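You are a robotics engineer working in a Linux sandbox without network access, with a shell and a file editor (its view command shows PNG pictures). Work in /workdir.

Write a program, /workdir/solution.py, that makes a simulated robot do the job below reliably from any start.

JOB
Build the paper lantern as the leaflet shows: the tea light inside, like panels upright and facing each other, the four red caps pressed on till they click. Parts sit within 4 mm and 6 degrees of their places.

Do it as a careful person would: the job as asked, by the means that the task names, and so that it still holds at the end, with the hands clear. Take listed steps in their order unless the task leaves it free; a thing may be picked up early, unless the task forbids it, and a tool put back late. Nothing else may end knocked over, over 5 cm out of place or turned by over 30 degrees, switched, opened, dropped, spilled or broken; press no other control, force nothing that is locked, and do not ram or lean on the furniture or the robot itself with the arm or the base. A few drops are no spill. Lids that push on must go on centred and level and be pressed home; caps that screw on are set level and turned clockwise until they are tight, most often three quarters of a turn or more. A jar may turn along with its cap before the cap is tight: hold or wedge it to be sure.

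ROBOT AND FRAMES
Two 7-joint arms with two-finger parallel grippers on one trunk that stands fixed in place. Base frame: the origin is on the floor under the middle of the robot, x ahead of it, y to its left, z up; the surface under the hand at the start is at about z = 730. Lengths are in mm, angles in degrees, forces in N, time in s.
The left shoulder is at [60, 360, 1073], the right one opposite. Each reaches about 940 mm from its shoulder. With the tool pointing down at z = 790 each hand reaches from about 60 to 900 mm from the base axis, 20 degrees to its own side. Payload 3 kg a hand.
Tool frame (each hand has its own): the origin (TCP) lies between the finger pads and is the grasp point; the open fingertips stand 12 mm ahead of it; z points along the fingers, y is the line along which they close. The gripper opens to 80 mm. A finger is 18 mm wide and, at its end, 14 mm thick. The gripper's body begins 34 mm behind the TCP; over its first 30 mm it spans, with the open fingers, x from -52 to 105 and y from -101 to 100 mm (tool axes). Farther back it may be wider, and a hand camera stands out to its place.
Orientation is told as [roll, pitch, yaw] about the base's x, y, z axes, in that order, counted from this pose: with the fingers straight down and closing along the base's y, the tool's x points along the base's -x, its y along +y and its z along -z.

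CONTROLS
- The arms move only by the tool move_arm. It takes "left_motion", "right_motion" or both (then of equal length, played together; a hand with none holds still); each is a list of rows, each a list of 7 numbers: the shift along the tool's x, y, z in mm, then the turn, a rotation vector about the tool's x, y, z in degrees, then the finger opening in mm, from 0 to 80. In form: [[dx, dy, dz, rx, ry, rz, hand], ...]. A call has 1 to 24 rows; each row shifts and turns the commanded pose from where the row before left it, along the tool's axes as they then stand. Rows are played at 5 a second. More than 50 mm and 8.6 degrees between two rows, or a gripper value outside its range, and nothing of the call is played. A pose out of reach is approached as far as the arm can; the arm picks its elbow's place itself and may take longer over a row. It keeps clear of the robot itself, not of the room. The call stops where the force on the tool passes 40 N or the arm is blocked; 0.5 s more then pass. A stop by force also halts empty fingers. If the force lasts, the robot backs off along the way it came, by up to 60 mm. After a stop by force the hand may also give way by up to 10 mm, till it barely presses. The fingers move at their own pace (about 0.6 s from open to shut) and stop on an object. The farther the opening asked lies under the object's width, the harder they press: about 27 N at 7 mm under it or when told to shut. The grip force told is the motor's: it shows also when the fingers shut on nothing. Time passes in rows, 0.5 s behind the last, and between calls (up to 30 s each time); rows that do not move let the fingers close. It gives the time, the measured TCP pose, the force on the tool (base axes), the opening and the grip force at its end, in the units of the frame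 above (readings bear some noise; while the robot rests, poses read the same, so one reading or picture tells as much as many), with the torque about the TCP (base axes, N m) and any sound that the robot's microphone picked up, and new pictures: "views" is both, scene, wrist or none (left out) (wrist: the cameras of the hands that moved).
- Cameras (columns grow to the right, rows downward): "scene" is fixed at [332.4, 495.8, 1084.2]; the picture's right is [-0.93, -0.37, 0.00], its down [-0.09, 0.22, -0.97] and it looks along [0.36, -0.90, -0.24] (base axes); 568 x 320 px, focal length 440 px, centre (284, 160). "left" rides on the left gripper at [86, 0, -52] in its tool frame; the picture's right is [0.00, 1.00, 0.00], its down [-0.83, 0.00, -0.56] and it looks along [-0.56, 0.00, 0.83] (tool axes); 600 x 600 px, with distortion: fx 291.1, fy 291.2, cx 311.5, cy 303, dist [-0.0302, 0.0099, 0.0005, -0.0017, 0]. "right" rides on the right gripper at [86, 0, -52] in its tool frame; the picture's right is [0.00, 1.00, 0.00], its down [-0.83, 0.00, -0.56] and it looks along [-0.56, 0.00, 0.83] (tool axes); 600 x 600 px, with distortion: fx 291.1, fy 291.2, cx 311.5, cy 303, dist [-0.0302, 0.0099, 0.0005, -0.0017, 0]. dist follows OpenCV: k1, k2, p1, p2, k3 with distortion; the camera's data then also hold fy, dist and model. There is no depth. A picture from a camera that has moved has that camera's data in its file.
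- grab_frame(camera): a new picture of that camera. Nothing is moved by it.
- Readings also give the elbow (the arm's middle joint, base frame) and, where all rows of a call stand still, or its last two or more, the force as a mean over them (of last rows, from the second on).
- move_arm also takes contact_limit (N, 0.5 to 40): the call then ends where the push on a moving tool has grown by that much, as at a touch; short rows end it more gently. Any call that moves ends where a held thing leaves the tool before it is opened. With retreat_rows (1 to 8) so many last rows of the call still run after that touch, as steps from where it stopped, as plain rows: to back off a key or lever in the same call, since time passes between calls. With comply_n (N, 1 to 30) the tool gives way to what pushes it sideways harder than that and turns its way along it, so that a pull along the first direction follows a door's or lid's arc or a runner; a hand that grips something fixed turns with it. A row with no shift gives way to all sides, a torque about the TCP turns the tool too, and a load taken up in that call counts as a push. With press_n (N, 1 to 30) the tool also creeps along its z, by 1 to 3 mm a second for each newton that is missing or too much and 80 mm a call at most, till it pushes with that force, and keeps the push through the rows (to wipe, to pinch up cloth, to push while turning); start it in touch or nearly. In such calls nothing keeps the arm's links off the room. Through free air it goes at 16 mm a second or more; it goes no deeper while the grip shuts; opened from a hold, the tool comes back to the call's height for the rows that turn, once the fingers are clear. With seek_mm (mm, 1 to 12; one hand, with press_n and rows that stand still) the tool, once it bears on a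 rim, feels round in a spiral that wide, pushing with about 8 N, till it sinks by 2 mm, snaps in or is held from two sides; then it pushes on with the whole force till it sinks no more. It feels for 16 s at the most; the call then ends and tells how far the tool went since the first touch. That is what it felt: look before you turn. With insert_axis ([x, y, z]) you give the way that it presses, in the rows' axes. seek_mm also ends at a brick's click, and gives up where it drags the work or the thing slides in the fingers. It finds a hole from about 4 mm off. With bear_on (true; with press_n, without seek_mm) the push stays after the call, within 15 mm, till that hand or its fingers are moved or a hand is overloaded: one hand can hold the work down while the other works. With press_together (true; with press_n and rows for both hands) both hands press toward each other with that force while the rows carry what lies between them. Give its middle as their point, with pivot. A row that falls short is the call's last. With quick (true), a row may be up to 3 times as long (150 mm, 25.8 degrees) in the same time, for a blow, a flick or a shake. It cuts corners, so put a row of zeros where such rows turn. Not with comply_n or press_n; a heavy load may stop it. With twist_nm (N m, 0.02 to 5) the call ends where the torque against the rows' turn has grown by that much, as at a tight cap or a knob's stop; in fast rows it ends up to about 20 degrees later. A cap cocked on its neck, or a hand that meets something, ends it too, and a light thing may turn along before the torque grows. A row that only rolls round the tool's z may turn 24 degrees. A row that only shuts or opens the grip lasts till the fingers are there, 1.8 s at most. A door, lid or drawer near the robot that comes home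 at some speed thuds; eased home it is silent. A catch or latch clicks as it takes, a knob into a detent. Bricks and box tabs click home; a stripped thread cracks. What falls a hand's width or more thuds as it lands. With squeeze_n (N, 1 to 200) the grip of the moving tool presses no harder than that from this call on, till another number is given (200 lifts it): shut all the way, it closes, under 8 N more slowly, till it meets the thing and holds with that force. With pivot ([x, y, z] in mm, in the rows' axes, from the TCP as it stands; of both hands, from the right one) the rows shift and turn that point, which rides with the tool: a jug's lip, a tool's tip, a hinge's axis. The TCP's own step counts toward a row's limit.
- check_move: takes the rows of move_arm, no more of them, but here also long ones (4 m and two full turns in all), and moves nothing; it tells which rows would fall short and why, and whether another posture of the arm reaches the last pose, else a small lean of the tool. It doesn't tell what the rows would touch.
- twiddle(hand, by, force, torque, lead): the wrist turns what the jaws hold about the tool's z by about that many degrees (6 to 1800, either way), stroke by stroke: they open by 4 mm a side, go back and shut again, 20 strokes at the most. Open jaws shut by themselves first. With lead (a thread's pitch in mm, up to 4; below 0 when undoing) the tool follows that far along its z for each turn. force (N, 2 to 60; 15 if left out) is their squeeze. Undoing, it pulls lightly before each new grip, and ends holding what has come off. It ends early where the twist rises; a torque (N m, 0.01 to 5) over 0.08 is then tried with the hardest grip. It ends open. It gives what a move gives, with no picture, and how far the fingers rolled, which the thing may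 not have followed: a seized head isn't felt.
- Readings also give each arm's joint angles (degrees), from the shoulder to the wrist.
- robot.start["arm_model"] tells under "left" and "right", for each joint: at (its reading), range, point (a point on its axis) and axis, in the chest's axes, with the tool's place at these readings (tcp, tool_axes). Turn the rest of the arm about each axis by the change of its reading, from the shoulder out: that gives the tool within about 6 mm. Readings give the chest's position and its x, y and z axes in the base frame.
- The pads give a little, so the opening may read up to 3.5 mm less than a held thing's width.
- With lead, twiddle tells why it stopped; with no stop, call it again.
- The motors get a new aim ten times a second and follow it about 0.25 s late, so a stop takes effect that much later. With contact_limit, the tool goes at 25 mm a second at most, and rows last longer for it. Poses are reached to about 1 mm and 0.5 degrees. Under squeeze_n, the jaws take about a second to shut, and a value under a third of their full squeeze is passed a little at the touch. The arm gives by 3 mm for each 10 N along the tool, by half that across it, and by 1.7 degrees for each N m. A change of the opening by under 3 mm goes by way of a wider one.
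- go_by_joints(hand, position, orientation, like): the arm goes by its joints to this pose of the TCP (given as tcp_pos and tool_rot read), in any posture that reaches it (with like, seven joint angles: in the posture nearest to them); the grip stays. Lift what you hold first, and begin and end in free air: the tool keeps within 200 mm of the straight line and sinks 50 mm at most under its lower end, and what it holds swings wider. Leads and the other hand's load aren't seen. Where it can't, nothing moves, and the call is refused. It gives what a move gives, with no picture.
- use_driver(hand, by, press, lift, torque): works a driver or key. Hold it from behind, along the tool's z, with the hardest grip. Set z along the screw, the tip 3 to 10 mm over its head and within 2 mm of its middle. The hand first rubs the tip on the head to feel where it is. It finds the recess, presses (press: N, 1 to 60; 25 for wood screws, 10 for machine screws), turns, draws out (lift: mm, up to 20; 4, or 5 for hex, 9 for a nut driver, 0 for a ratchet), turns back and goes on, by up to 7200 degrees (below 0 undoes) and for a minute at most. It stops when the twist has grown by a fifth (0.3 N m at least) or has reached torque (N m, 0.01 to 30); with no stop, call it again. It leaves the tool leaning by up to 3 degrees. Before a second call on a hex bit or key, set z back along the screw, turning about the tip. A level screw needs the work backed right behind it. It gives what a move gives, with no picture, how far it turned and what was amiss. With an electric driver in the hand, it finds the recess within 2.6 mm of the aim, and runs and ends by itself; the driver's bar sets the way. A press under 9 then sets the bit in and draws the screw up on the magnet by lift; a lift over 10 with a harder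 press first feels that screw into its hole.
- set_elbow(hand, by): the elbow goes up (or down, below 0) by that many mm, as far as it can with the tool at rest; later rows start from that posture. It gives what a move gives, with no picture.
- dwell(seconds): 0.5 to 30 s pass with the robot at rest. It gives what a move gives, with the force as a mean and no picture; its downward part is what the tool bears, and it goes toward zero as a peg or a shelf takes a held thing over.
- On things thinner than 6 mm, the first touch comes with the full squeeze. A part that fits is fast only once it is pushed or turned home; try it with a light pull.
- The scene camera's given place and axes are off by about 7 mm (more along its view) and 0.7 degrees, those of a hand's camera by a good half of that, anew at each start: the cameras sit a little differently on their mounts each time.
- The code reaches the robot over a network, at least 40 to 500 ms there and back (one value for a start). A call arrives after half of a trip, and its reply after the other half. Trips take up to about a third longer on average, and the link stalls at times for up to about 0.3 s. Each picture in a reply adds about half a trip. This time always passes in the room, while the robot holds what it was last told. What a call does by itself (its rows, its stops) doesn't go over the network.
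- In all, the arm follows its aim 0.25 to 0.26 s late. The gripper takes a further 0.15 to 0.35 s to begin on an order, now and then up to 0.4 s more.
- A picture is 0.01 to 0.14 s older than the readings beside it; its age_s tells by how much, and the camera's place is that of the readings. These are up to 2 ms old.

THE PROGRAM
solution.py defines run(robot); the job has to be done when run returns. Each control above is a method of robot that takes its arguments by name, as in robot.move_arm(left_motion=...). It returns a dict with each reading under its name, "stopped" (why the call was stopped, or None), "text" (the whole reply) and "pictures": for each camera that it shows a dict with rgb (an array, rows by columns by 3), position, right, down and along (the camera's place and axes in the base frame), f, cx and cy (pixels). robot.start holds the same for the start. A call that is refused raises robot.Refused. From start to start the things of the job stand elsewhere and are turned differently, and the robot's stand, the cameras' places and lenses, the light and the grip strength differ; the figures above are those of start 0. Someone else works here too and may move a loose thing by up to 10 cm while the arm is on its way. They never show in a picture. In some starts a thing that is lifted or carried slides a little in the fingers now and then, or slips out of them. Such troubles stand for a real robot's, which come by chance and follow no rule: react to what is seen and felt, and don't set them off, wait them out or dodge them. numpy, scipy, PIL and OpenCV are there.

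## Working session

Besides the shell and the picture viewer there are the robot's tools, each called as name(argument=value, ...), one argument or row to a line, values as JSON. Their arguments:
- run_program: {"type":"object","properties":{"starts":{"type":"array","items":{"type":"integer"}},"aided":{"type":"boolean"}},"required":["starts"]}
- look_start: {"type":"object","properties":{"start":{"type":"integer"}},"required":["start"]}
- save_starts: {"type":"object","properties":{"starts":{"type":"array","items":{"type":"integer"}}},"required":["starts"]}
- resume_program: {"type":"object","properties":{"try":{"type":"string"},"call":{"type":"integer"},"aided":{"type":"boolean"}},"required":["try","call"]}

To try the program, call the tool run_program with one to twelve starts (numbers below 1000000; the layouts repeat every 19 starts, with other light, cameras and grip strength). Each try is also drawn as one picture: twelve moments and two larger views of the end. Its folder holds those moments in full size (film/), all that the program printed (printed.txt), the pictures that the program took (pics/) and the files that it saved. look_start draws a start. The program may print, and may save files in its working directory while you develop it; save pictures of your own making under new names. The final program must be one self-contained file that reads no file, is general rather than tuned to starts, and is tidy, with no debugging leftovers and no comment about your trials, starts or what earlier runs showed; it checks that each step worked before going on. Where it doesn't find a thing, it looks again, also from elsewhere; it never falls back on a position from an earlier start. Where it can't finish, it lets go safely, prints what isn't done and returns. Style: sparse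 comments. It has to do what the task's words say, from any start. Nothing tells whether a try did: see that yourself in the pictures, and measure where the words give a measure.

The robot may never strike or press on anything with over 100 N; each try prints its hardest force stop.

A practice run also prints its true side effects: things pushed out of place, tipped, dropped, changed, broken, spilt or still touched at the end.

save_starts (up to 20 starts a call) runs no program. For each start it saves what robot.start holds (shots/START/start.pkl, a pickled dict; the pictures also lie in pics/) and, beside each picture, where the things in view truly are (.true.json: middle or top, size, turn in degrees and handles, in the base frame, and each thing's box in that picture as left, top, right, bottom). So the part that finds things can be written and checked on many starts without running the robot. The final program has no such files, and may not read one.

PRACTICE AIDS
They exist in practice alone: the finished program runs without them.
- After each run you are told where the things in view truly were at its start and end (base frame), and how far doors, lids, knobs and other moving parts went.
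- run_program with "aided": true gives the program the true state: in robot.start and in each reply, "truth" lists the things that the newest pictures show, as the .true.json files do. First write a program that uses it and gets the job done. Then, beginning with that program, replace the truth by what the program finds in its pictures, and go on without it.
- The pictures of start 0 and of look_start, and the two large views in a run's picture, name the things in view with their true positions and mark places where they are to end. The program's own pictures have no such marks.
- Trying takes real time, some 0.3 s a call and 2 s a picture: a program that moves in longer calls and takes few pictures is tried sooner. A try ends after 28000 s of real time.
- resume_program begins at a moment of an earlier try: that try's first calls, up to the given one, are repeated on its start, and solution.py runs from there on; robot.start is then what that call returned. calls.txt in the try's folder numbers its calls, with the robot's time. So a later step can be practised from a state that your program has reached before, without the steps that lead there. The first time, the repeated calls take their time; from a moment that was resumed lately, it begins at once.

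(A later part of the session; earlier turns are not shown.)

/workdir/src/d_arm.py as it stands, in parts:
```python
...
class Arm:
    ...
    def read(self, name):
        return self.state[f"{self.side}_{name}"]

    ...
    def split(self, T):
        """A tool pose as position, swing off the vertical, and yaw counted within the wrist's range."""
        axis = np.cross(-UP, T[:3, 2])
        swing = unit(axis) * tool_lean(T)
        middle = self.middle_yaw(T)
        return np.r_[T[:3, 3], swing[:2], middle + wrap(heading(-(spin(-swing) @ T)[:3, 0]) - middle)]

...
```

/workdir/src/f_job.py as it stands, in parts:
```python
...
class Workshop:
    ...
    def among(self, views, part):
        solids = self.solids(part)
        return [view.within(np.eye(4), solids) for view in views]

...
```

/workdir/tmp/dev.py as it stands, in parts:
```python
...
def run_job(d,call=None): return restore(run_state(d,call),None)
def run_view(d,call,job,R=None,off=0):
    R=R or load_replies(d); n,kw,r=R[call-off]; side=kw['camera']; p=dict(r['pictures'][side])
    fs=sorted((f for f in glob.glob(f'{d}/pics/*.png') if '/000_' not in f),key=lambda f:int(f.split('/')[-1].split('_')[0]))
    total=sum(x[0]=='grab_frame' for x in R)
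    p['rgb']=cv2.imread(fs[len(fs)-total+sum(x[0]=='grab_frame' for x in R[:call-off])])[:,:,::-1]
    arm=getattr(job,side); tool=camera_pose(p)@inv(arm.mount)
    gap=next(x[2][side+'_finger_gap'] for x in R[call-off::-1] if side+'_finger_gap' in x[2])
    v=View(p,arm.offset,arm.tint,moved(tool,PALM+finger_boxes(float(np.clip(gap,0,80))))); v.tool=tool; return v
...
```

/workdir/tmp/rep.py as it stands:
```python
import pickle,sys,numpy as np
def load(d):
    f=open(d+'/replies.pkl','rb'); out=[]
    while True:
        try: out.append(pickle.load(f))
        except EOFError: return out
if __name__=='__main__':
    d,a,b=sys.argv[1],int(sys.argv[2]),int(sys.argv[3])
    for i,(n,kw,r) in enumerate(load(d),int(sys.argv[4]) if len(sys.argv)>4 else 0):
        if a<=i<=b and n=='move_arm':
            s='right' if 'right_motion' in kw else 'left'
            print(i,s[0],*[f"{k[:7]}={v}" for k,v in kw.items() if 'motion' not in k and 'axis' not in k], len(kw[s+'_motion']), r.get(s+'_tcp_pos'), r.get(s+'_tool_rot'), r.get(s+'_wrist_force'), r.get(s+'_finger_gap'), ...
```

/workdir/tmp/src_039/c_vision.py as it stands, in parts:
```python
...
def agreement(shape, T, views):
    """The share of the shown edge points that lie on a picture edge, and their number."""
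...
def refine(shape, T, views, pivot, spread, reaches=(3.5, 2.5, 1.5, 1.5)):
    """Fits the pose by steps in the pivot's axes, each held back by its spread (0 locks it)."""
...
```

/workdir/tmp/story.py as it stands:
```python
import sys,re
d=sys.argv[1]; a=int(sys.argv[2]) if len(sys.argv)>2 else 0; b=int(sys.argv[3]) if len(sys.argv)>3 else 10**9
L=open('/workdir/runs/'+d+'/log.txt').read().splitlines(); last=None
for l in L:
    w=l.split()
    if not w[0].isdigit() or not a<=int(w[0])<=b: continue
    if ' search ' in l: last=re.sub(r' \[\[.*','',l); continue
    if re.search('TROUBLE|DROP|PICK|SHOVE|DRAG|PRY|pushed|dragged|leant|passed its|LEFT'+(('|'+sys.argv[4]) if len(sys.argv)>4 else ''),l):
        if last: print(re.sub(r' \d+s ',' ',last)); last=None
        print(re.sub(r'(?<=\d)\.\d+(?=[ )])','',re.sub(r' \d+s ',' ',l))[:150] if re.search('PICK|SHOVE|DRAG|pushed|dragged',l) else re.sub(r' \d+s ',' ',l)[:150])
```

View /workdir/tmp/a.png

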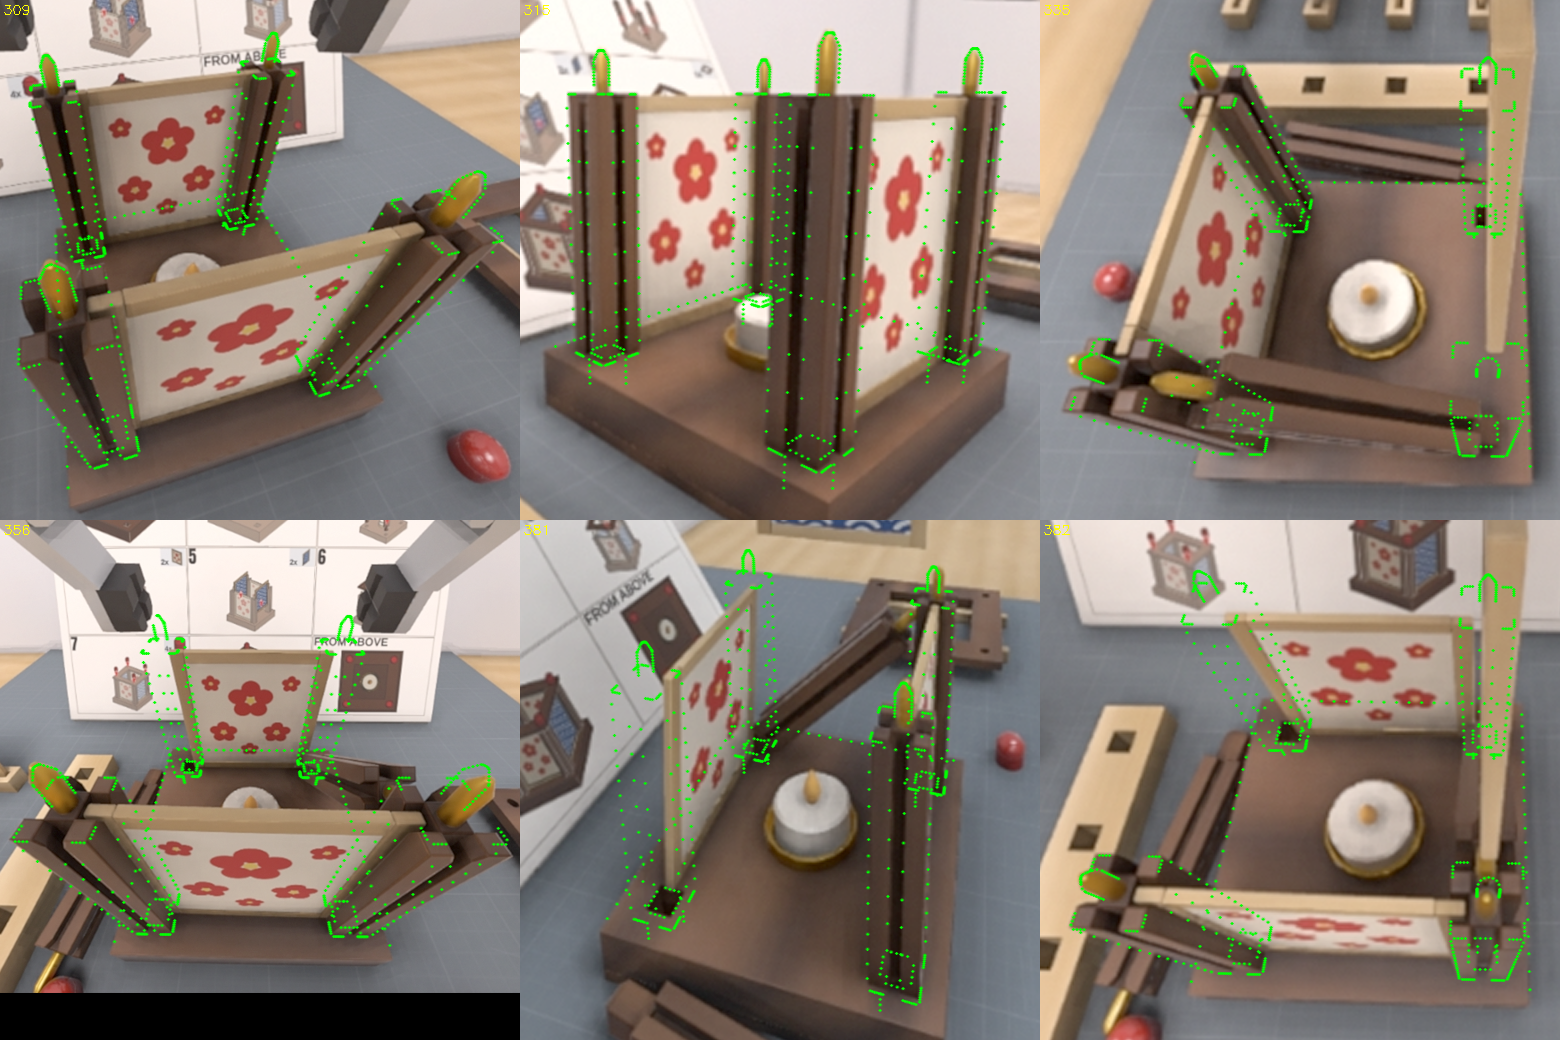

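```bash
cd /workdir && for s in 67 69 73; do echo == $s; a=$(grep -m1 "DROP" runs/040_start$s/log.txt | cut -d' ' -f1); python3 tmp/story.py 040_start$s $a 9999 | awk '/PICK top frame/{exit} {print}' | head -34 | cut -c1-140; done
```

```text
== 67
297 DROP blossom panel 14 16
298 TROUBLE the blossom panel slipped out of the fingers
402 search blossom panel (754.6 -172.6 819.7) (-0.0 1.0 0.0) 0.63
403 PICK blossom panel right 132 (753 -172 858 0 -2 90) 17 (579 84 833 -11 -0 90)
552 TROUBLE the blossom panel did not go in
676 LEFT blossom panel (0.0 0.0 0.0 0.0 0.0 0.0) False
685 search blossom panel (579.0 71.2 802.3) (-0.0 -0.2 -1.0) 0.76
686 PICK blossom panel right 6 (579 81 847 -13 0 89) 17 (579 84 839 0 0 90)
730 LEFT blossom panel (-1.0 0.6 -0.5 0.1 -0.0 0.0) True
731 PICK blossom panel right 3 (579 83 839 0 0 90) 17 (757 -180 865 0 0 90)
768 LEFT blossom panel (0.0 -0.4 0.1 -0.3 -0.0 -0.2) True
771 PICK wave panel left 35 (757 85 839 -15 1 -89) 17 (705 -128 865 -0 -15 -0)
808 LEFT wave panel (-1.1 -0.1 -0.7 0.2 -0.2 0.3) True
811 PICK wave panel right 2 (641 85 839 -0 2 89) 17 (705 -232 865 0 -0 0)
848 LEFT wave panel (0.2 1.1 -0.6 -0.3 -0.0 0.1) True
== 69
263 DROP blossom panel 10 15
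264 TROUBLE the blossom panel slipped out of the fingers
356 search blossom panel (720.8 -13.5 795.2) (0.0 1.0 -0.2) 0.80
359 SHOVE blossom panel right 195 2 52 (750 -5 820 -0 0 195) False
361 pushed 0 (0 -0 -0 -0 -0 -0)
508 search blossom panel (706.7 2.9 741.5) (0.0 -1.0 0.1) 0.50
508 TROUBLE the blossom panel was not found
644 search blossom panel (703.1 -13.6 792.2) (0.0 1.0 -0.2) 0.76
645 PICK blossom panel right 4 (634 35 839 0 2 89) 17 (808 -229 865 0 0 90)
685 LEFT blossom panel (-0.9 -1.1 -0.0 -0.2 -0.1 -0.2) True
686 PICK blossom panel right 142 (687 -48 836 -11 -21 91) 17 (630 -7 824 11 0 90)
720 LEFT blossom panel (0.7 -0.4 0.6 0.0 0.2 0.3) True
723 PICK blossom panel left 53 (631 89 802 -59 0 -89) 17 (630 35 839 20 0 -90)
777 LEFT blossom panel (-0.2 -0.2 -0.0 0.4 0.1 -0.2) True
781 PICK blossom panel right 4 (629 35 839 0 -0 89) 17 (703 -229 865 0 -0 89)
817 LEFT blossom panel (-0.5 -0.3 -2.2 -0.2 0.0 0.1) True
818 PICK wave panel right 2 (692 35 839 -0 2 89) 17 (756 -281 865 -0 -0 -0)
821 TROUBLE the wave panel is not where it was
830 search wave panel (685.3 35.0 793.2) (-0.1 0.0 1.0) 0.77
831 PICK wave panel right 3 (681 35 839 -0 -4 90) 17 (756 -281 865 -0 -0 -0)
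871 LEFT wave panel (1.2 -1.1 0.1 -0.1 -0.6 0.6) True
874 PICK wave panel left 70 (808 36 839 -35 1 -89) 17 (630 35 839 -35 -0 -90)
910 LEFT wave panel (1.1 0.1 -0.1 0.9 0.0 0.3) True
913 PICK wave panel right 2 (629 34 839 0 -0 90) 17 (756 -177 865 -0 -0 -0)
950 LEFT wave panel (0.3 1.2 -0.5 0.1 0.1 0.2) True
== 73
246 DROP blossom panel 8 16
247 TROUBLE the blossom panel slipped out of the fingers
297 search blossom panel (643.2 46.6 762.6) (-0.2 -0.1 -1.0) 0.31
297 TROUBLE the blossom panel was not found
339 search blossom panel (651.3 49.0 762.9) (0.1 0.1 1.0) 0.37
339 TROUBLE the blossom panel was not found
369 search blossom panel (646.2 48.8 762.9) (0.1 0.0 1.0) 0.37
369 TROUBLE the blossom panel was not found
405 search blossom panel (630.7 24.8 801.5) (0.0 1.0 0.0) 0.84
408 PICK blossom panel left 66 (632 71 801 -59 2 -92) 17 (579 -14 839 30 -0 -90)
439 LEFT blossom panel (0.9 0.2 -0.1 0.3 0.0 0.1) True
442 PICK blossom panel right 4 (578 -15 839 0 -0 90) 17 (755 -280 865 0 -0 89)
484 LEFT blossom panel (1.0 -0.1 -0.2 -0.1 -0.0 0.2) True
485 PICK wave panel right 5 (756 -14 839 -0 1 89) 17 (703 -332 865 -0 -0 -0)
516 LEFT wave panel (0.2 -1.2 -0.4 -0.1 0.1 0.2) True
517 PICK wave panel right 2 (640 -14 839 -0 1 90) 17 (703 -227 865 -0 -0 -0)
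560 LEFT wave panel (0.3 0.3 -0.3 0.1 0.2 0.1) True
```

```bash
cd /workdir && awk '$1>=247 && $1<=406' runs/040_start73/log.txt | grep -v "cover\|reply" | sed 's/ \[\[.*//; s/search blossom panel//' | cut -c1-100; echo; awk '$1>=264 && $1<=645' runs/040_start69/log.txt | grep -v "cover\|reply" | sed 's/ \[\[.*//; s/search blossom panel//' | cut -c1-100 | awk '$NF>0.42 || /TROUBLE|SHOVE/'
```

```text
247 450s TROUBLE the blossom panel slipped out of the fingers
256 464s  (751.2 -283.6 953.7) (0.0 -0.0 1.0) 0.27
271 487s  (647.8 40.8 773.2) (-0.0 1.0 -0.1) 0.50
271 487s  (887.6 -762.6 734.9) (-0.5 0.3 -0.8) 0.19
282 519s  (635.7 32.1 792.6) (-0.1 0.0 1.0) 0.49
297 549s  (643.2 46.6 762.6) (-0.2 -0.1 -1.0) 0.31
297 549s TROUBLE the blossom panel was not found
312 587s  (651.0 38.6 781.8) (0.1 0.2 -1.0) 0.42
312 587s  (651.2 59.1 754.3) (-0.2 -0.2 -0.9) 0.37
312 587s  (881.3 -759.4 764.4) (0.1 0.1 1.0) 0.49
322 619s  (616.9 36.4 779.9) (0.0 0.0 1.0) 0.55
339 651s  (651.3 49.0 762.9) (0.1 0.1 1.0) 0.37
339 651s TROUBLE the blossom panel was not found
354 689s  (651.4 53.5 763.8) (0.1 0.1 1.0) 0.47
354 689s  (656.9 70.8 749.3) (-0.3 -0.9 0.3) 0.34
369 724s  (646.2 48.8 762.9) (0.1 0.0 1.0) 0.37
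369 724s TROUBLE the blossom panel was not found
384 762s  (649.3 46.7 771.1) (-0.1 -1.0 0.1) 0.39
384 762s  (631.8 18.7 802.3) (0.5 -0.7 -0.5) 0.36
384 762s  (255.7 28.9 775.0) (-0.4 -0.8 -0.4) 0.24
384 762s  (895.6 -768.2 753.7) (-0.6 -0.8 0.2) 0.27
395 796s  (629.6 24.6 794.0) (-0.0 -1.0 -0.0) 0.43
405 820s  (630.7 24.8 801.5) (0.0 1.0 0.0) 0.84
405 820s top 0.86 0.04

264 400s TROUBLE the blossom panel slipped out of the fingers
289 438s  (725.9 -13.1 788.2) (0.0 -1.0 0.2) 0.56
289 438s  (342.3 186.3 791.1) (0.5 0.7 0.5) 0.58
298 463s   check: left hand would fall short: row 1, 2 (row 1: joint 4 at its end (1 is at the shoul
299 463s   check: left hand would fall short: row 2, 3 (row 2: joint 4 at its end (1 is at the shoul
300 463s   check: left hand would fall short: row 2, 3 (row 2: joint 4 at its end (1 is at the shoul
301 463s   check: left hand would fall short: row 2, 3 (row 2: joint 4 at its end (1 is at the shoul
302 463s   check: left hand would fall short: row 1, 2 (row 1: joint 4 at its end (1 is at the shoul
303 463s   check: left hand would fall short: row 2, 3 (row 2: joint 4 at its end (1 is at the shoul
304 463s   check: left hand would fall short: row 2, 3 (row 2: joint 4 at its end (1 is at the shoul
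305 463s   check: left hand would fall short: row 2, 3 (row 2: joint 4 at its end (1 is at the shoul
306 463s   check: left hand would fall short: row 1, 2, 3 (row 1: joint 4 at its end (1 is at the sh
307 463s   check: left hand would fall short: row 2, 3, 4 (row 2: joint 4 at its end (1 is at the sh
308 463s   check: left hand would fall short: row 2, 3, 4 (row 2: joint 4 at its end (1 is at the sh
309 463s   check: left hand would fall short: row 2, 3, 4 (row 2: joint 2, 4 at its end (1 is at the
310 463s   check: left hand would fall short: row 1, 2, 3 (row 1: joint 4 at its end (1 is at the sh
311 463s   check: left hand would fall short: row 2, 3, 4 (row 2: joint 4 at its end (1 is at the sh
312 463s   check: left hand would fall short: row 2, 3, 4 (row 2: joint 4 at its end (1 is at the sh
313 463s   check: left hand would fall short: row 2, 3, 4 (row 2: joint 2, 4 at its end (1 is at the
314 463s   check: left hand would fall short: row 1, 2, 3 (row 1: joint 4 at its end (1 is at the sh
315 463s   check: left hand would fall short: row 2, 3, 4 (row 2: joint 4 at its end (1 is at the sh
316 463s   check: left hand would fall short: row 2, 3, 4 (row 2: joint 2, 4 at its end (1 is at the
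317 463s   check: left hand would fall short: row 2, 3, 4 (row 2: joint 2, 4 at its end (1 is at the
318 463s   check: left hand would fall short: row 1, 2, 3 (row 1: joint 4 at its end (1 is at the sh
319 463s   check: left hand would fall short: row 2, 3, 4 (row 2: joint 4 at its end (1 is at the sh
320 463s   check: left hand would fall short: row 2, 3, 4 (row 2: joint 2, 4 at its end (1 is at the
321 463s   check: left hand would fall short: row 2, 3, 4 (row 2: joint 2, 4 at its end (1 is at the
322 463s   check: left hand would fall short: row 1, 2, 3 (row 1: joint 4 at its end (1 is at the sh
323 463s   check: left hand would fall short: row 2, 3, 4 (row 2: joint 4 at its end (1 is at the sh
324 463s   check: left hand would fall short: row 2, 3, 4 (row 2: joint 2, 4 at its end (1 is at the
325 463s   check: left hand would fall short: row 2, 3, 4 (row 2: joint 2, 4 at its end (1 is at the
326 463s   check: left hand would fall short: row 1, 2, 3 (row 1: joint 4 at its end (1 is at the sh
327 463s   check: left hand would fall short: row 2, 3, 4 (row 2: joint 4 at its end (1 is at the sh
328 463s   check: left hand would fall short: row 2, 3, 4 (row 2: joint 2, 4 at its end (1 is at the
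329 463s   check: left hand would fall short: row 2, 3, 4 (row 2: joint 2, 4 at its end (1 is at the
330 463s   check: left hand would fall short: row 1, 2, 3 (row 1: joint 4 at its end (1 is at the sh
331 463s   check: left hand would fall short: row 2, 3, 4 (row 2: joint 4 at its end (1 is at the sh
332 463s   check: left hand would fall short: row 2, 3, 4 (row 2: joint 2, 4 at its end (1 is at the
333 463s   check: left hand would fall short: row 2, 3, 4 (row 2: joint 2, 4 at its end (1 is at the
334 463s   check: left hand would fall short: row 1, 2, 3 (row 1: joint 4 at its end (1 is at the sh
335 463s   check: left hand would fall short: row 2, 3, 4 (row 2: joint 4 at its end (1 is at the sh
336 463s   check: left hand would fall short: row 2, 3, 4 (row 2: joint 2, 4 at its end (1 is at the
337 463s   check: left hand would fall short: row 2, 3, 4 (row 2: joint 2, 4 at its end (1 is at the
338 463s   check: left hand would fall short: row 1, 2, 3 (row 1: joint 2, 4 at its end (1 is at the
339 463s   check: left hand would fall short: row 2, 3, 4 (row 2: joint 2, 4 at its end (1 is at the
340 463s   check: left hand would fall short: row 2, 3, 4 (row 2: joint 2, 4 at its end (1 is at the
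341 463s   check: left hand would fall short: row 3, 4 (row 3: joint 2, 4 at its end (1 is at the sh
342 463s   check: left hand would fall short: row 1, 2, 3 (row 1: joint 2, 4 at its end (1 is at the
343 463s   check: left hand would fall short: row 2, 3, 4 (row 2: joint 2, 4 at its end (1 is at the
344 463s   check: left hand would fall short: row 2, 3, 4 (row 2: joint 2, 4 at its end (1 is at the
345 463s   check: left hand would fall short: row 3, 4 (row 3: joint 2, 4 at its end (1 is at the sh
356 494s  (720.8 -13.5 795.2) (0.0 1.0 -0.2) 0.80
359 504s SHOVE blossom panel right 195.00 2 52 (750.8 -5.5 820.3 -0.0 0.0 195.0) False
387 547s  (705.8 -6.7 765.4) (0.2 1.0 -0.2) 0.62
387 547s  (704.9 -3.1 745.0) (0.2 0.9 -0.3) 0.60
387 547s  (312.4 171.1 785.7) (-0.3 -0.9 -0.3) 0.45
393 573s   check: left hand would fall short: row 1, 2, 3 (row 1: joint 4 at its end (1 is at the sh
394 573s   check: left hand would fall short: row 2, 3, 4 (row 2: joint 2, 4 at its end (1 is at the
395 573s   check: left hand would fall short: row 2, 3, 4 (row 2: joint 2, 4 at its end (1 is at the
396 573s   check: left hand would fall short: row 2, 3, 4 (row 2: joint 2, 4 at its end (1 is at the
397 573s   check: left hand would fall short: row 1, 2, 3 (row 1: joint 4 at its end (1 is at the sh
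398 573s   check: left hand would fall short: row 2, 3, 4 (row 2: joint 2, 4 at its end (1 is at the
399 573s   check: left hand would fall short: row 2, 3, 4 (row 2: joint 2, 4 at its end (1 is at the
400 573s   check: left hand would fall short: row 2, 3, 4 (row 2: joint 2, 4 at its end (1 is at the
401 573s   check: left hand would fall short: row 1, 2 (row 1: joint 4 at its end (1 is at the shoul
402 573s   check: left hand would fall short: row 2, 3 (row 2: joint 4 at its end (1 is at the shoul
403 573s   check: left hand would fall short: row 2, 3 (row 2: joint 4 at its end (1 is at the shoul
404 573s   check: left hand would fall short: row 2, 3 (row 2: joint 2, 4 at its end (1 is at the sh
405 573s   check: left hand would fall short: row 1, 2 (row 1: joint 4 at its end (1 is at the shoul
406 573s   check: left hand would fall short: row 2, 3 (row 2: joint 4 at its end (1 is at the shoul
407 573s   check: left hand would fall short: row 2, 3 (row 2: joint 4 at its end (1 is at the shoul
408 573s   check: left hand would fall short: row 2, 3 (row 2: joint 2, 4 at its end (1 is at the sh
409 573s   check: left hand would fall short: row 1, 2 (row 1: joint 4 at its end (1 is at the shoul
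410 573s   check: left hand would fall short: row 2, 3 (row 2: joint 4 at its end (1 is at the shoul
411 573s   check: left hand would fall short: row 2, 3 (row 2: joint 2, 4 at its end (1 is at the sh
412 573s   check: left hand would fall short: row 2, 3 (row 2: joint 4 at its end (1 is at the shoul
413 573s   check: left hand would fall short: row 1, 2 (row 1: joint 4 at its end (1 is at the shoul
414 573s   check: left hand would fall short: row 2, 3 (row 2: joint 4 at its end (1 is at the shoul
415 573s   check: left hand would fall short: row 2, 3 (row 2: joint 2, 4 at its end (1 is at the sh
416 573s   check: left hand would fall short: row 2, 3 (row 2: joint 4 at its end (1 is at the shoul
417 573s   check: left hand would fall short: row 1, 2 (row 1: joint 4 at its end (1 is at the shoul
418 573s   check: left hand would fall short: row 2, 3 (row 2: joint 4 at its end (1 is at the shoul
419 573s   check: left hand would fall short: row 2, 3 (row 2: joint 2, 4 at its end (1 is at the sh
420 573s   check: left hand would fall short: row 2, 3 (row 2: joint 2, 4 at its end (1 is at the sh
421 573s   check: left hand would fall short: row 1, 2 (row 1: joint 4 at its end (1 is at the shoul
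422 573s   check: left hand would fall short: row 2, 3 (row 2: joint 4 at its end (1 is at the shoul
423 573s   check: left hand would fall short: row 2, 3 (row 2: joint 2, 4 at its end (1 is at the sh
424 573s   check: left hand would fall short: row 2, 3 (row 2: joint 2, 4 at its end (1 is at the sh
425 573s   check: left hand would fall short: row 1, 2, 3 (row 1: joint 4 at its end (1 is at the sh
426 573s   check: left hand would fall short: row 2, 3, 4 (row 2: joint 4 at its end (1 is at the sh
427 573s   check: left hand would fall short: row 2, 3, 4 (row 2: joint 4 at its end (1 is at the sh
428 573s   check: left hand would fall short: row 2, 3, 4 (row 2: joint 2, 4 at its end (1 is at the
429 573s   check: left hand would fall short: row 1, 2, 3 (row 1: joint 4 at its end (1 is at the sh
430 573s   check: left hand would fall short: row 2, 3, 4 (row 2: joint 4 at its end (1 is at the sh
431 573s   check: left hand would fall short: row 2, 3, 4 (row 2: joint 4 at its end (1 is at the sh
432 573s   check: left hand would fall short: row 2, 3, 4 (row 2: joint 2, 4 at its end (1 is at the
433 573s   check: left hand would fall short: row 1, 2, 3 (row 1: joint 2, 4 at its end (1 is at the
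434 573s   check: left hand would fall short: row 2, 3, 4 (row 2: joint 2, 4 at its end (1 is at the
435 573s   check: left hand would fall short: row 2, 3, 4 (row 2: joint 2, 4 at its end (1 is at the
436 573s   check: left hand would fall short: row 3, 4 (row 3: joint 2, 4 at its end (1 is at the sh
437 573s   check: left hand would fall short: row 1, 2, 3 (row 1: joint 2, 4 at its end (1 is at the
438 573s   check: left hand would fall short: row 2, 3, 4 (row 2: joint 2, 4 at its end (1 is at the
439 573s   check: left hand would fall short: row 2, 3, 4 (row 2: joint 2, 4 at its end (1 is at the
440 573s   check: left hand would fall short: row 3, 4 (row 3: joint 2, 4 at its end (1 is at the sh
441 573s   check: left hand would fall short: row 1, 2, 3 (row 1: joint 4 at its end (1 is at the sh
442 573s   check: left hand would fall short: row 2, 3, 4 (row 2: joint 2, 4 at its end (1 is at the
443 573s   check: left hand would fall short: row 2, 3, 4 (row 2: joint 2, 4 at its end (1 is at the
444 573s   check: left hand would fall short: row 2, 3, 4 (row 2: joint 2, 4 at its end (1 is at the
445 573s   check: left hand would fall short: row 1, 2, 3 (row 1: joint 4 at its end (1 is at the sh
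446 573s   check: left hand would fall short: row 2, 3, 4 (row 2: joint 2, 4 at its end (1 is at the
447 573s   check: left hand would fall short: row 2, 3, 4 (row 2: joint 2, 4 at its end (1 is at the
448 573s   check: left hand would fall short: row 2, 3, 4 (row 2: joint 2, 4 at its end (1 is at the
449 573s   check: left hand would fall short: row 1, 2 (row 1: joint 4 at its end (1 is at the shoul
450 573s   check: left hand would fall short: row 2, 3 (row 2: joint 4 at its end (1 is at the shoul
451 573s   check: left hand would fall short: row 2, 3 (row 2: joint 4 at its end (1 is at the shoul
452 573s   check: left hand would fall short: row 2, 3 (row 2: joint 2, 4 at its end (1 is at the sh
453 573s   check: left hand would fall short: row 1, 2 (row 1: joint 4 at its end (1 is at the shoul
454 573s   check: left hand would fall short: row 2, 3 (row 2: joint 4 at its end (1 is at the shoul
455 573s   check: left hand would fall short: row 2, 3 (row 2: joint 4 at its end (1 is at the shoul
456 573s   check: left hand would fall short: row 2, 3 (row 2: joint 2, 4 at its end (1 is at the sh
457 573s   check: left hand would fall short: row 1, 2 (row 1: joint 4 at its end (1 is at the shoul
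458 573s   check: left hand would fall short: row 2, 3 (row 2: joint 4 at its end (1 is at the shoul
459 573s   check: left hand would fall short: row 2, 3 (row 2: joint 2, 4 at its end (1 is at the sh
460 573s   check: left hand would fall short: row 2, 3 (row 2: joint 4 at its end (1 is at the shoul
461 573s   check: left hand would fall short: row 1, 2 (row 1: joint 4 at its end (1 is at the shoul
462 573s   check: left hand would fall short: row 2, 3 (row 2: joint 4 at its end (1 is at the shoul
463 573s   check: left hand would fall short: row 2, 3 (row 2: joint 2, 4 at its end (1 is at the sh
464 573s   check: left hand would fall short: row 2, 3 (row 2: joint 4 at its end (1 is at the shoul
465 573s   check: left hand would fall short: row 1, 2 (row 1: joint 4 at its end (1 is at the shoul
466 573s   check: left hand would fall short: row 2, 3 (row 2: joint 4 at its end (1 is at the shoul
467 573s   check: left hand would fall short: row 2, 3 (row 2: joint 2, 4 at its end (1 is at the sh
468 573s   check: left hand would fall short: row 2, 3 (row 2: joint 2, 4 at its end (1 is at the sh
469 573s   check: left hand would fall short: row 1, 2 (row 1: joint 4 at its end (1 is at the shoul
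470 573s   check: left hand would fall short: row 2, 3 (row 2: joint 4 at its end (1 is at the shoul
471 573s   check: left hand would fall short: row 2, 3 (row 2: joint 2, 4 at its end (1 is at the sh
472 573s   check: left hand would fall short: row 2, 3 (row 2: joint 2, 4 at its end (1 is at the sh
473 573s   check: left hand would fall short: row 1, 2, 3 (row 1: joint 4 at its end (1 is at the sh
474 573s   check: left hand would fall short: row 2, 3, 4 (row 2: joint 4 at its end (1 is at the sh
475 573s   check: left hand would fall short: row 2, 3, 4 (row 2: joint 4 at its end (1 is at the sh
476 573s   check: left hand would fall short: row 2, 3, 4 (row 2: joint 2, 4 at its end (1 is at the
477 573s   check: left hand would fall short: row 1, 2, 3 (row 1: joint 4 at its end (1 is at the sh
478 573s   check: left hand would fall short: row 2, 3, 4 (row 2: joint 4 at its end (1 is at the sh
479 573s   check: left hand would fall short: row 2, 3, 4 (row 2: joint 4 at its end (1 is at the sh
480 573s   check: left hand would fall short: row 2, 3, 4 (row 2: joint 2, 4 at its end (1 is at the
481 573s   check: left hand would fall short: row 1, 2, 3 (row 1: joint 2, 4 at its end (1 is at the
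482 573s   check: left hand would fall short: row 2, 3, 4 (row 2: joint 2, 4 at its end (1 is at the
483 573s   check: left hand would fall short: row 2, 3, 4 (row 2: joint 2, 4 at its end (1 is at the
484 573s   check: left hand would fall short: row 3, 4 (row 3: joint 2, 4 at its end (1 is at the sh
485 573s   check: left hand would fall short: row 1, 2, 3 (row 1: joint 2, 4 at its end (1 is at the
486 573s   check: left hand would fall short: row 2, 3, 4 (row 2: joint 2, 4 at its end (1 is at the
487 573s   check: left hand would fall short: row 2, 3, 4 (row 2: joint 2, 4 at its end (1 is at the
488 573s   check: left hand would fall short: row 3, 4 (row 3: joint 2, 4 at its end (1 is at the sh
508 623s  (705.3 -1.8 762.1) (0.1 0.9 -0.4) 0.58
508 623s  (706.7 2.9 741.5) (0.0 -1.0 0.1) 0.50
508 623s TROUBLE the blossom panel was not found
523 660s  (702.0 -6.4 767.8) (-0.1 -1.0 0.2) 0.71
523 660s  (697.4 2.0 756.4) (-0.2 -0.9 0.4) 0.53
523 660s  (329.0 200.3 777.1) (-0.5 -0.8 -0.4) 0.48
529 683s   check: left hand would fall short: row 2, 3 (row 2: joint 4 at its end (1 is at the shoul
530 683s   check: left hand would fall short: row 3, 4 (row 3: joint 2, 4 at its end (1 is at the sh
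531 683s   check: left hand would fall short: row 3, 4 (row 3: joint 2, 4 at its end (1 is at the sh
532 683s   check: left hand would fall short: row 4 (row 4: the arm would meet the robot's body; sho
533 683s   check: left hand would fall short: row 2, 3 (row 2: joint 4 at its end (1 is at the shoul
534 683s   check: left hand would fall short: row 3, 4 (row 3: joint 2, 4 at its end (1 is at the sh
535 683s   check: left hand would fall short: row 3, 4 (row 3: joint 2, 4 at its end (1 is at the sh
536 683s   check: left hand would fall short: row 4 (row 4: the arm would meet the robot's body; sho
537 683s   check: left hand would fall short: row 1, 2, 3 (row 1: joint 4 at its end (1 is at the sh
538 683s   check: left hand would fall short: row 2, 3, 4 (row 2: joint 4 at its end (1 is at the sh
539 683s   check: left hand would fall short: row 2, 3, 4 (row 2: joint 2, 4 at its end (1 is at the
540 683s   check: left hand would fall short: row 2, 3, 4 (row 2: joint 2, 4 at its end (1 is at the
541 683s   check: left hand would fall short: row 1, 2, 3 (row 1: joint 4 at its end (1 is at the sh
542 683s   check: left hand would fall short: row 2, 3, 4 (row 2: joint 4 at its end (1 is at the sh
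543 683s   check: left hand would fall short: row 2, 3, 4 (row 2: joint 2, 4 at its end (1 is at the
544 683s   check: left hand would fall short: row 2, 3, 4 (row 2: joint 2, 4 at its end (1 is at the
545 683s   check: left hand would fall short: row 1, 2, 3 (row 1: joint 4 at its end (1 is at the sh
546 683s   check: left hand would fall short: row 3, 4 (row 3: joint 2, 4 at its end (1 is at the sh
547 683s   check: left hand would fall short: row 3, 4 (row 3: joint 2, 4 at its end (1 is at the sh
548 683s   check: left hand would fall short: row 3, 4 (row 3: joint 2, 4 at its end (1 is at the sh
549 683s   check: left hand would fall short: row 1, 2, 3 (row 1: joint 4 at its end (1 is at the sh
550 683s   check: left hand would fall short: row 3, 4 (row 3: joint 2, 4 at its end (1 is at the sh
551 683s   check: left hand would fall short: row 3, 4 (row 3: joint 2, 4 at its end (1 is at the sh
552 683s   check: left hand would fall short: row 3, 4 (row 3: joint 2, 4 at its end (1 is at the sh
553 683s   check: left hand would fall short: row 1, 2 (row 1: joint 4 at its end (1 is at the shoul
554 683s   check: left hand would fall short: row 2, 3 (row 2: joint 4 at its end (1 is at the shoul
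555 683s   check: left hand would fall short: row 2, 3 (row 2: joint 4 at its end (1 is at the shoul
556 683s   check: left hand would fall short: row 2, 3 (row 2: joint 2, 4 at its end (1 is at the sh
557 683s   check: left hand would fall short: row 1, 2 (row 1: joint 4 at its end (1 is at the shoul
558 683s   check: left hand would fall short: row 2, 3 (row 2: joint 4 at its end (1 is at the shoul
559 683s   check: left hand would fall short: row 2, 3 (row 2: joint 4 at its end (1 is at the shoul
560 683s   check: left hand would fall short: row 2, 3 (row 2: joint 2, 4 at its end (1 is at the sh
561 683s   check: left hand would fall short: row 1, 2, 3 (row 1: joint 4 at its end (1 is at the sh
562 683s   check: left hand would fall short: row 2, 3, 4 (row 2: joint 2, 4 at its end (1 is at the
563 683s   check: left hand would fall short: row 2, 3, 4 (row 2: joint 2, 4 at its end (1 is at the
564 683s   check: left hand would fall short: row 2, 3, 4 (row 2: joint 2, 4 at its end (1 is at the
565 683s   check: left hand would fall short: row 1, 2, 3 (row 1: joint 4 at its end (1 is at the sh
566 683s   check: left hand would fall short: row 2, 3, 4 (row 2: joint 2, 4 at its end (1 is at the
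567 683s   check: left hand would fall short: row 2, 3, 4 (row 2: joint 2, 4 at its end (1 is at the
568 683s   check: left hand would fall short: row 2, 3, 4 (row 2: joint 2, 4 at its end (1 is at the
569 683s   check: left hand would fall short: row 1, 2 (row 1: joint 4 at its end (1 is at the shoul
570 683s   check: left hand would fall short: row 2, 3 (row 2: joint 4 at its end (1 is at the shoul
571 683s   check: left hand would fall short: row 2, 3 (row 2: joint 2, 4 at its end (1 is at the sh
572 683s   check: left hand would fall short: row 2, 3 (row 2: joint 4 at its end (1 is at the shoul
573 683s   check: left hand would fall short: row 1, 2 (row 1: joint 4 at its end (1 is at the shoul
574 683s   check: left hand would fall short: row 2, 3 (row 2: joint 4 at its end (1 is at the shoul
575 683s   check: left hand would fall short: row 2, 3 (row 2: joint 2, 4 at its end (1 is at the sh
576 683s   check: left hand would fall short: row 2, 3 (row 2: joint 4 at its end (1 is at the shoul
577 683s   check: left hand would fall short: row 2, 3 (row 2: joint 4 at its end (1 is at the shoul
578 683s   check: left hand would fall short: row 3, 4 (row 3: joint 2, 4 at its end (1 is at the sh
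579 683s   check: left hand would fall short: row 3, 4 (row 3: joint 2, 4 at its end (1 is at the sh
580 683s   check: left hand would fall short: row 4 (row 4: the arm would meet the robot's body; sho
581 683s   check: left hand would fall short: row 2, 3 (row 2: joint 4 at its end (1 is at the shoul
582 683s   check: left hand would fall short: row 3, 4 (row 3: joint 2, 4 at its end (1 is at the sh
583 683s   check: left hand would fall short: row 3, 4 (row 3: joint 2, 4 at its end (1 is at the sh
584 683s   check: left hand would fall short: row 4 (row 4: the arm would meet the robot's body; sho
585 683s   check: left hand would fall short: row 1, 2, 3 (row 1: joint 4 at its end (1 is at the sh
586 683s   check: left hand would fall short: row 2, 3, 4 (row 2: joint 4 at its end (1 is at the sh
587 683s   check: left hand would fall short: row 2, 3, 4 (row 2: joint 2, 4 at its end (1 is at the
588 683s   check: left hand would fall short: row 2, 3, 4 (row 2: joint 2, 4 at its end (1 is at the
589 683s   check: left hand would fall short: row 1, 2, 3 (row 1: joint 4 at its end (1 is at the sh
590 683s   check: left hand would fall short: row 2, 3, 4 (row 2: joint 4 at its end (1 is at the sh
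591 683s   check: left hand would fall short: row 2, 3, 4 (row 2: joint 2, 4 at its end (1 is at the
592 683s   check: left hand would fall short: row 2, 3, 4 (row 2: joint 2, 4 at its end (1 is at the
593 683s   check: left hand would fall short: row 1, 2, 3 (row 1: joint 4 at its end (1 is at the sh
594 683s   check: left hand would fall short: row 3, 4 (row 3: joint 2, 4 at its end (1 is at the sh
595 683s   check: left hand would fall short: row 3, 4 (row 3: joint 2, 4 at its end (1 is at the sh
596 683s   check: left hand would fall short: row 3, 4 (row 3: joint 2, 4 at its end (1 is at the sh
597 683s   check: left hand would fall short: row 1, 2, 3 (row 1: joint 4 at its end (1 is at the sh
598 683s   check: left hand would fall short: row 3, 4 (row 3: joint 2, 4 at its end (1 is at the sh
599 683s   check: left hand would fall short: row 3, 4 (row 3: joint 2, 4 at its end (1 is at the sh
600 683s   check: left hand would fall short: row 3, 4 (row 3: joint 2, 4 at its end (1 is at the sh
601 683s   check: left hand would fall short: row 1, 2 (row 1: joint 4 at its end (1 is at the shoul
602 683s   check: left hand would fall short: row 2, 3 (row 2: joint 4 at its end (1 is at the shoul
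603 683s   check: left hand would fall short: row 2, 3 (row 2: joint 4 at its end (1 is at the shoul
604 683s   check: left hand would fall short: row 2, 3 (row 2: joint 2, 4 at its end (1 is at the sh
605 683s   check: left hand would fall short: row 1, 2 (row 1: joint 4 at its end (1 is at the shoul
606 683s   check: left hand would fall short: row 2, 3 (row 2: joint 4 at its end (1 is at the shoul
607 683s   check: left hand would fall short: row 2, 3 (row 2: joint 4 at its end (1 is at the shoul
608 683s   check: left hand would fall short: row 2, 3 (row 2: joint 2, 4 at its end (1 is at the sh
609 683s   check: left hand would fall short: row 1, 2, 3 (row 1: joint 4 at its end (1 is at the sh
610 683s   check: left hand would fall short: row 2, 3, 4 (row 2: joint 2, 4 at its end (1 is at the
611 683s   check: left hand would fall short: row 2, 3, 4 (row 2: joint 2, 4 at its end (1 is at the
612 683s   check: left hand would fall short: row 2, 3, 4 (row 2: joint 2, 4 at its end (1 is at the
613 683s   check: left hand would fall short: row 1, 2, 3 (row 1: joint 4 at its end (1 is at the sh
614 683s   check: left hand would fall short: row 2, 3, 4 (row 2: joint 2, 4 at its end (1 is at the
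615 683s   check: left hand would fall short: row 2, 3, 4 (row 2: joint 2, 4 at its end (1 is at the
616 683s   check: left hand would fall short: row 2, 3, 4 (row 2: joint 2, 4 at its end (1 is at the
617 683s   check: left hand would fall short: row 1, 2 (row 1: joint 4 at its end (1 is at the shoul
618 683s   check: left hand would fall short: row 2, 3 (row 2: joint 4 at its end (1 is at the shoul
619 683s   check: left hand would fall short: row 2, 3 (row 2: joint 2, 4 at its end (1 is at the sh
620 683s   check: left hand would fall short: row 2, 3 (row 2: joint 4 at its end (1 is at the shoul
621 683s   check: left hand would fall short: row 1, 2 (row 1: joint 4 at its end (1 is at the shoul
622 683s   check: left hand would fall short: row 2, 3 (row 2: joint 4 at its end (1 is at the shoul
623 683s   check: left hand would fall short: row 2, 3 (row 2: joint 2, 4 at its end (1 is at the sh
624 683s   check: left hand would fall short: row 2, 3 (row 2: joint 4 at its end (1 is at the shoul
635 719s  (703.3 -13.6 792.4) (0.0 1.0 -0.2) 0.75
635 719s  (700.4 -6.5 765.1) (-0.1 -1.0 0.1) 0.53
644 752s  (703.1 -13.6 792.2) (0.0 1.0 -0.2) 0.76
```

```bash
cd /workdir && cat > tmp/t40.py <<'EOF'
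exec(open('/workdir/tmp/dev.py').read())
rows=[]
for d in sorted(glob.glob('runs/040_*')+glob.glob('runs/036_*')):
    R=load_replies(d)
    for l in open(d+'/log.txt'):
        w=l.split()
        if len(w)>4 and w[2]=='LEFT' and w[4]=='panel' and os.path.exists(f'{d}/check_{int(w[0]):04d}.pkl'):
            c=int(w[0]); job=run_job(d,c)
            if R[c][0]!='grab_frame' or '040_start56' in d and c>400: continue
            v=run_view(d,c,job,R)
            for p in job.posts:
                if p.seat:
                    V=job.among([v],p); q,n=agreement(p.shape,p.pose,V)
                    q2=agreement(p.shape,refine(p.shape,p.pose,V,p.pose,(1,1,.5,1,1,1)),V)[0] if n>10 else 0
                    rows.append((q2,q,n,d[5:],c))
rows=[r for r in rows if r[2]>=40]; print(len(rows),np.percentile([r[0] for r in rows],(1,5,50)),np.percentile([r[2] for r in rows],(5,50)))
for r in sorted(rows)[:9]: print(round(r[0],2),round(r[1],2),*r[2:])
EOF
timeout 500 python3 tmp/t40.py
```

```text
386 [0.41 0.61 0.83] [ 68.  111.5]
0.15 0.15 115 040_start56 356
0.24 0.24 125 040_start56 356
0.29 0.26 123 040_start56 356
0.38 0.22 105 036_start52 383
0.41 0.33 123 036_start46 1044
0.47 0.14 125 040_start77 250
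0.48 0.25 154 040_start69 871
0.53 0.31 124 036_start52 383
0.53 0.36 118 040_start67 808
```

```bash
cd /workdir && wc -l src/*.py && cat src/i_build.py
```

```text
   206 src/a_geom.py
   146 src/b_models.py
   315 src/c_vision.py
   242 src/d_arm.py
   145 src/e_plan.py
   353 src/f_job.py
   264 src/g_hand.py
   350 src/h_fallen.py
   168 src/i_build.py
   152 src/z_dev.py
  2341 total


# ---------------------------------------------------------------- the leaflet's steps

class Builder(Rescuer):
    def steps(self):
        return {"the tea light": [self.light], "the posts": self.posts,
                "the blossom panels": [p for p in self.panels if "blossom" in p.name],
                "the wave panels": [p for p in self.panels if "wave" in p.name],
                "the top frame": [self.frame], "the caps": self.caps}

    def pins(self):
        """Where the four pins leave the posts: as seen once a post stands, else as drawn."""
        B, out = self.base.pose, []
        for sx, sy in CORNERS:
            drawn = carry(B, (sx * PITCH, sy * PITCH, POST_BODY))
            seen = [carry(post.pose, (0, 0, POST_BODY)) for post in self.posts if post.seat]
            out.append(np.r_[next((p for p in seen if norm(p - drawn) < 8), drawn)[:2], drawn[2]])
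        return np.array(out)

    def seats_for(self, part):
        B, pins = self.base.pose, self.pins()
        if part.kind == "light":
            return [Seat(B, 7)]
        if part.kind == "post":
            return [Seat(B @ at(sx * PITCH, sy * PITCH), TENON) for sx, sy in CORNERS]
        if part.kind == "panel":
            pairs = ((0, 1), (2, 3)) if "blossom" in part.name else ((0, 2), (1, 3))
            return [Seat(at(*(pins[i] + pins[j]) / 2 - POST_BODY * UP) @ rz(heading(pins[j] - pins[i])), POST_BODY)
                    for i, j in pairs]
        if part.kind == "frame":
            return [Seat(at(*pins.mean(0)) @ rz(heading(B[:3, 0])), PIN)]
        return [Seat(at(*pin + FRAME_THICK * UP), PIN - FRAME_THICK) for pin in pins]

    def free_seats(self, part):
        taken = [other.seat.pose[:3, 3] for other in self.parts if other.seat and other.kind == part.kind]
        return [seat for seat in self.seats_for(part) if all(norm(seat.pose[:3, 3] - t) > 20 for t in taken)]

    def hemmed_in(self):
        """The loose caps that the hand could hardly get at once the lantern stands."""
        lantern = [box((-62, 62), (-62, 62), (0, POST_BODY)),
                   box((-FRAME_HALF, FRAME_HALF), (-FRAME_HALF, FRAME_HALF), (POST_BODY, POST_BODY + FRAME_THICK))]
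        later = [*self.posts, *self.panels, self.frame, self.light]
        out = []
        for cap in self.caps:
            if cap.seat is None and not cap.lost:
                solids = self.solids(cap, *later) + moved(self.base.pose, lantern)
                if not any(plan_move(self.right, cap, seat, solids, 45) for seat in self.seats_for(cap)[::3]):
                    out.append(cap)
        return out

    def next_plan(self, loose):
        """The next move for a step with these parts still loose."""
        seats = self.free_seats(loose[0])
        loose = sorted(loose, key=lambda part: -norm(part.middle - self.right.shoulder))
        for part in loose:
            if part.fallen and len(seats) > 1:
                seats.remove(min(seats, key=lambda seat: norm(seat.pose[:3, 3] - part.middle)))
        if loose[0].kind in ("light", "post"):
            for cap in self.hemmed_in():
                plan = self.plan(cap, self.rests(cap), 100)
                if plan:
                    return plan
                loose.sort(key=lambda part: norm(part.middle - cap.middle))
                seats = [max(seats, key=lambda seat: norm(seat.pose[:3, 3] - cap.middle))]
        for limit, part in itertools.product((45, 120), loose):
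            plan = self.plan(part, seats, limit)
            if plan:
                return plan
            if limit == 45 and part is loose[-1]:
                plan = self.relay(loose, seats)
                if plan:
                    return plan
        return None

    def relay(self, loose, seats):
        """A move to a resting place from which the lantern is in easy reach."""
        for part in loose:
            solids = self.solids(part)
            rests = [rest for rest in self.rests(part) if norm(rest.pose[:3, 3] - part.pose[:3, 3]) > 20
                     and any(plan_move(self.right, part.posed(rest.pose), seat, solids, 30) for seat in seats)]
            plan = self.plan(part, rests)
            if plan:
                return plan
        return None

    def advance(self, loose):
        """Makes one move: finds what is lost, sets right what has fallen, else goes on with the step."""
        for part in self.parts:
            if part.lost:
                self.find(part)
        for part in self.parts:
            holes = self.free_seats(part) if part in loose and part.kind == "post" else []
            if part.seat is None and part.fallen and self.set_right(part, holes):
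                return
        plan = self.next_plan(loose)
        if plan:
            self.carry_out(plan)
        elif not any(map(self.loosen, loose)):
            loose[0].lost = True
            raise Trouble(f"the {loose[0].name} cannot be gripped where it is")

    def do_step(self, parts):
        troubles = collections.Counter()
        for _ in range(6 * len(parts) + 30):
            loose = [part for part in parts if part.seat is None]
            if not loose:
                return
            try:
                self.advance(loose)
            except Trouble as trouble:
                print(trouble)
                note("TROUBLE", trouble)  #D
                troubles[str(trouble)] += 1
                self.free_hands()
                if troubles[str(trouble)] > 5:
                    raise
            checkpoint(self, "")  #D
        raise Trouble("the step took too many moves")

    def free_hands(self):
        for arm in (self.right, self.left):
            if arm.load:
                self.set_aside(arm)

    def press_home(self, cap):
        """Presses a cap that sits on its pin from above, with shut fingers."""
        arm, solids = self.right, self.solids(cap)
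        options = [s for tilt in TILTS[:9] for s in stances(arm, cap, cap.pose, at(0, 0, 34) @ down(0, tilt), 30)]
        stance = roomiest(arm, sorted(options, key=lambda s: s.cost), 0, solids, 200)
        if stance and self.travel(arm, raised(stance.tool, 25), 0):
            arm.go(stance.tool, pace=5.0, contact_limit=3)
            self.click(arm, cap, (5, 9, 13))
            arm.rise(30)

    def build(self):
        for parts in self.steps().values():
            self.do_step(parts)
        for cap in 2 * self.caps:
            if not cap.clicked:
                self.press_home(cap)

    def undone(self):
        if not hasattr(self, "caps"):
            return ["everything"]
        left = [name for name, parts in self.steps().items() if not parts or any(p.seat is None for p in parts)]
        return left or ["the click of a cap"] * any(not cap.clicked for cap in self.caps)

    def stand_down(self):
        for action in (self.free_hands, lambda: self.park(self.left), lambda: self.park(self.right)):
            try:
                action()
            except Trouble as trouble:
                print(trouble)


def run(robot):
    job = Builder(robot)
    try:
        job.survey()
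        checkpoint(job, "surveyed")  #D
        job.build()
    except Trouble as trouble:
        print("Giving up:", trouble)
    finally:
        job.stand_down()
        undone = job.undone()
        print("Not done: " + ", ".join(undone) if undone else "The lantern is built.")
```

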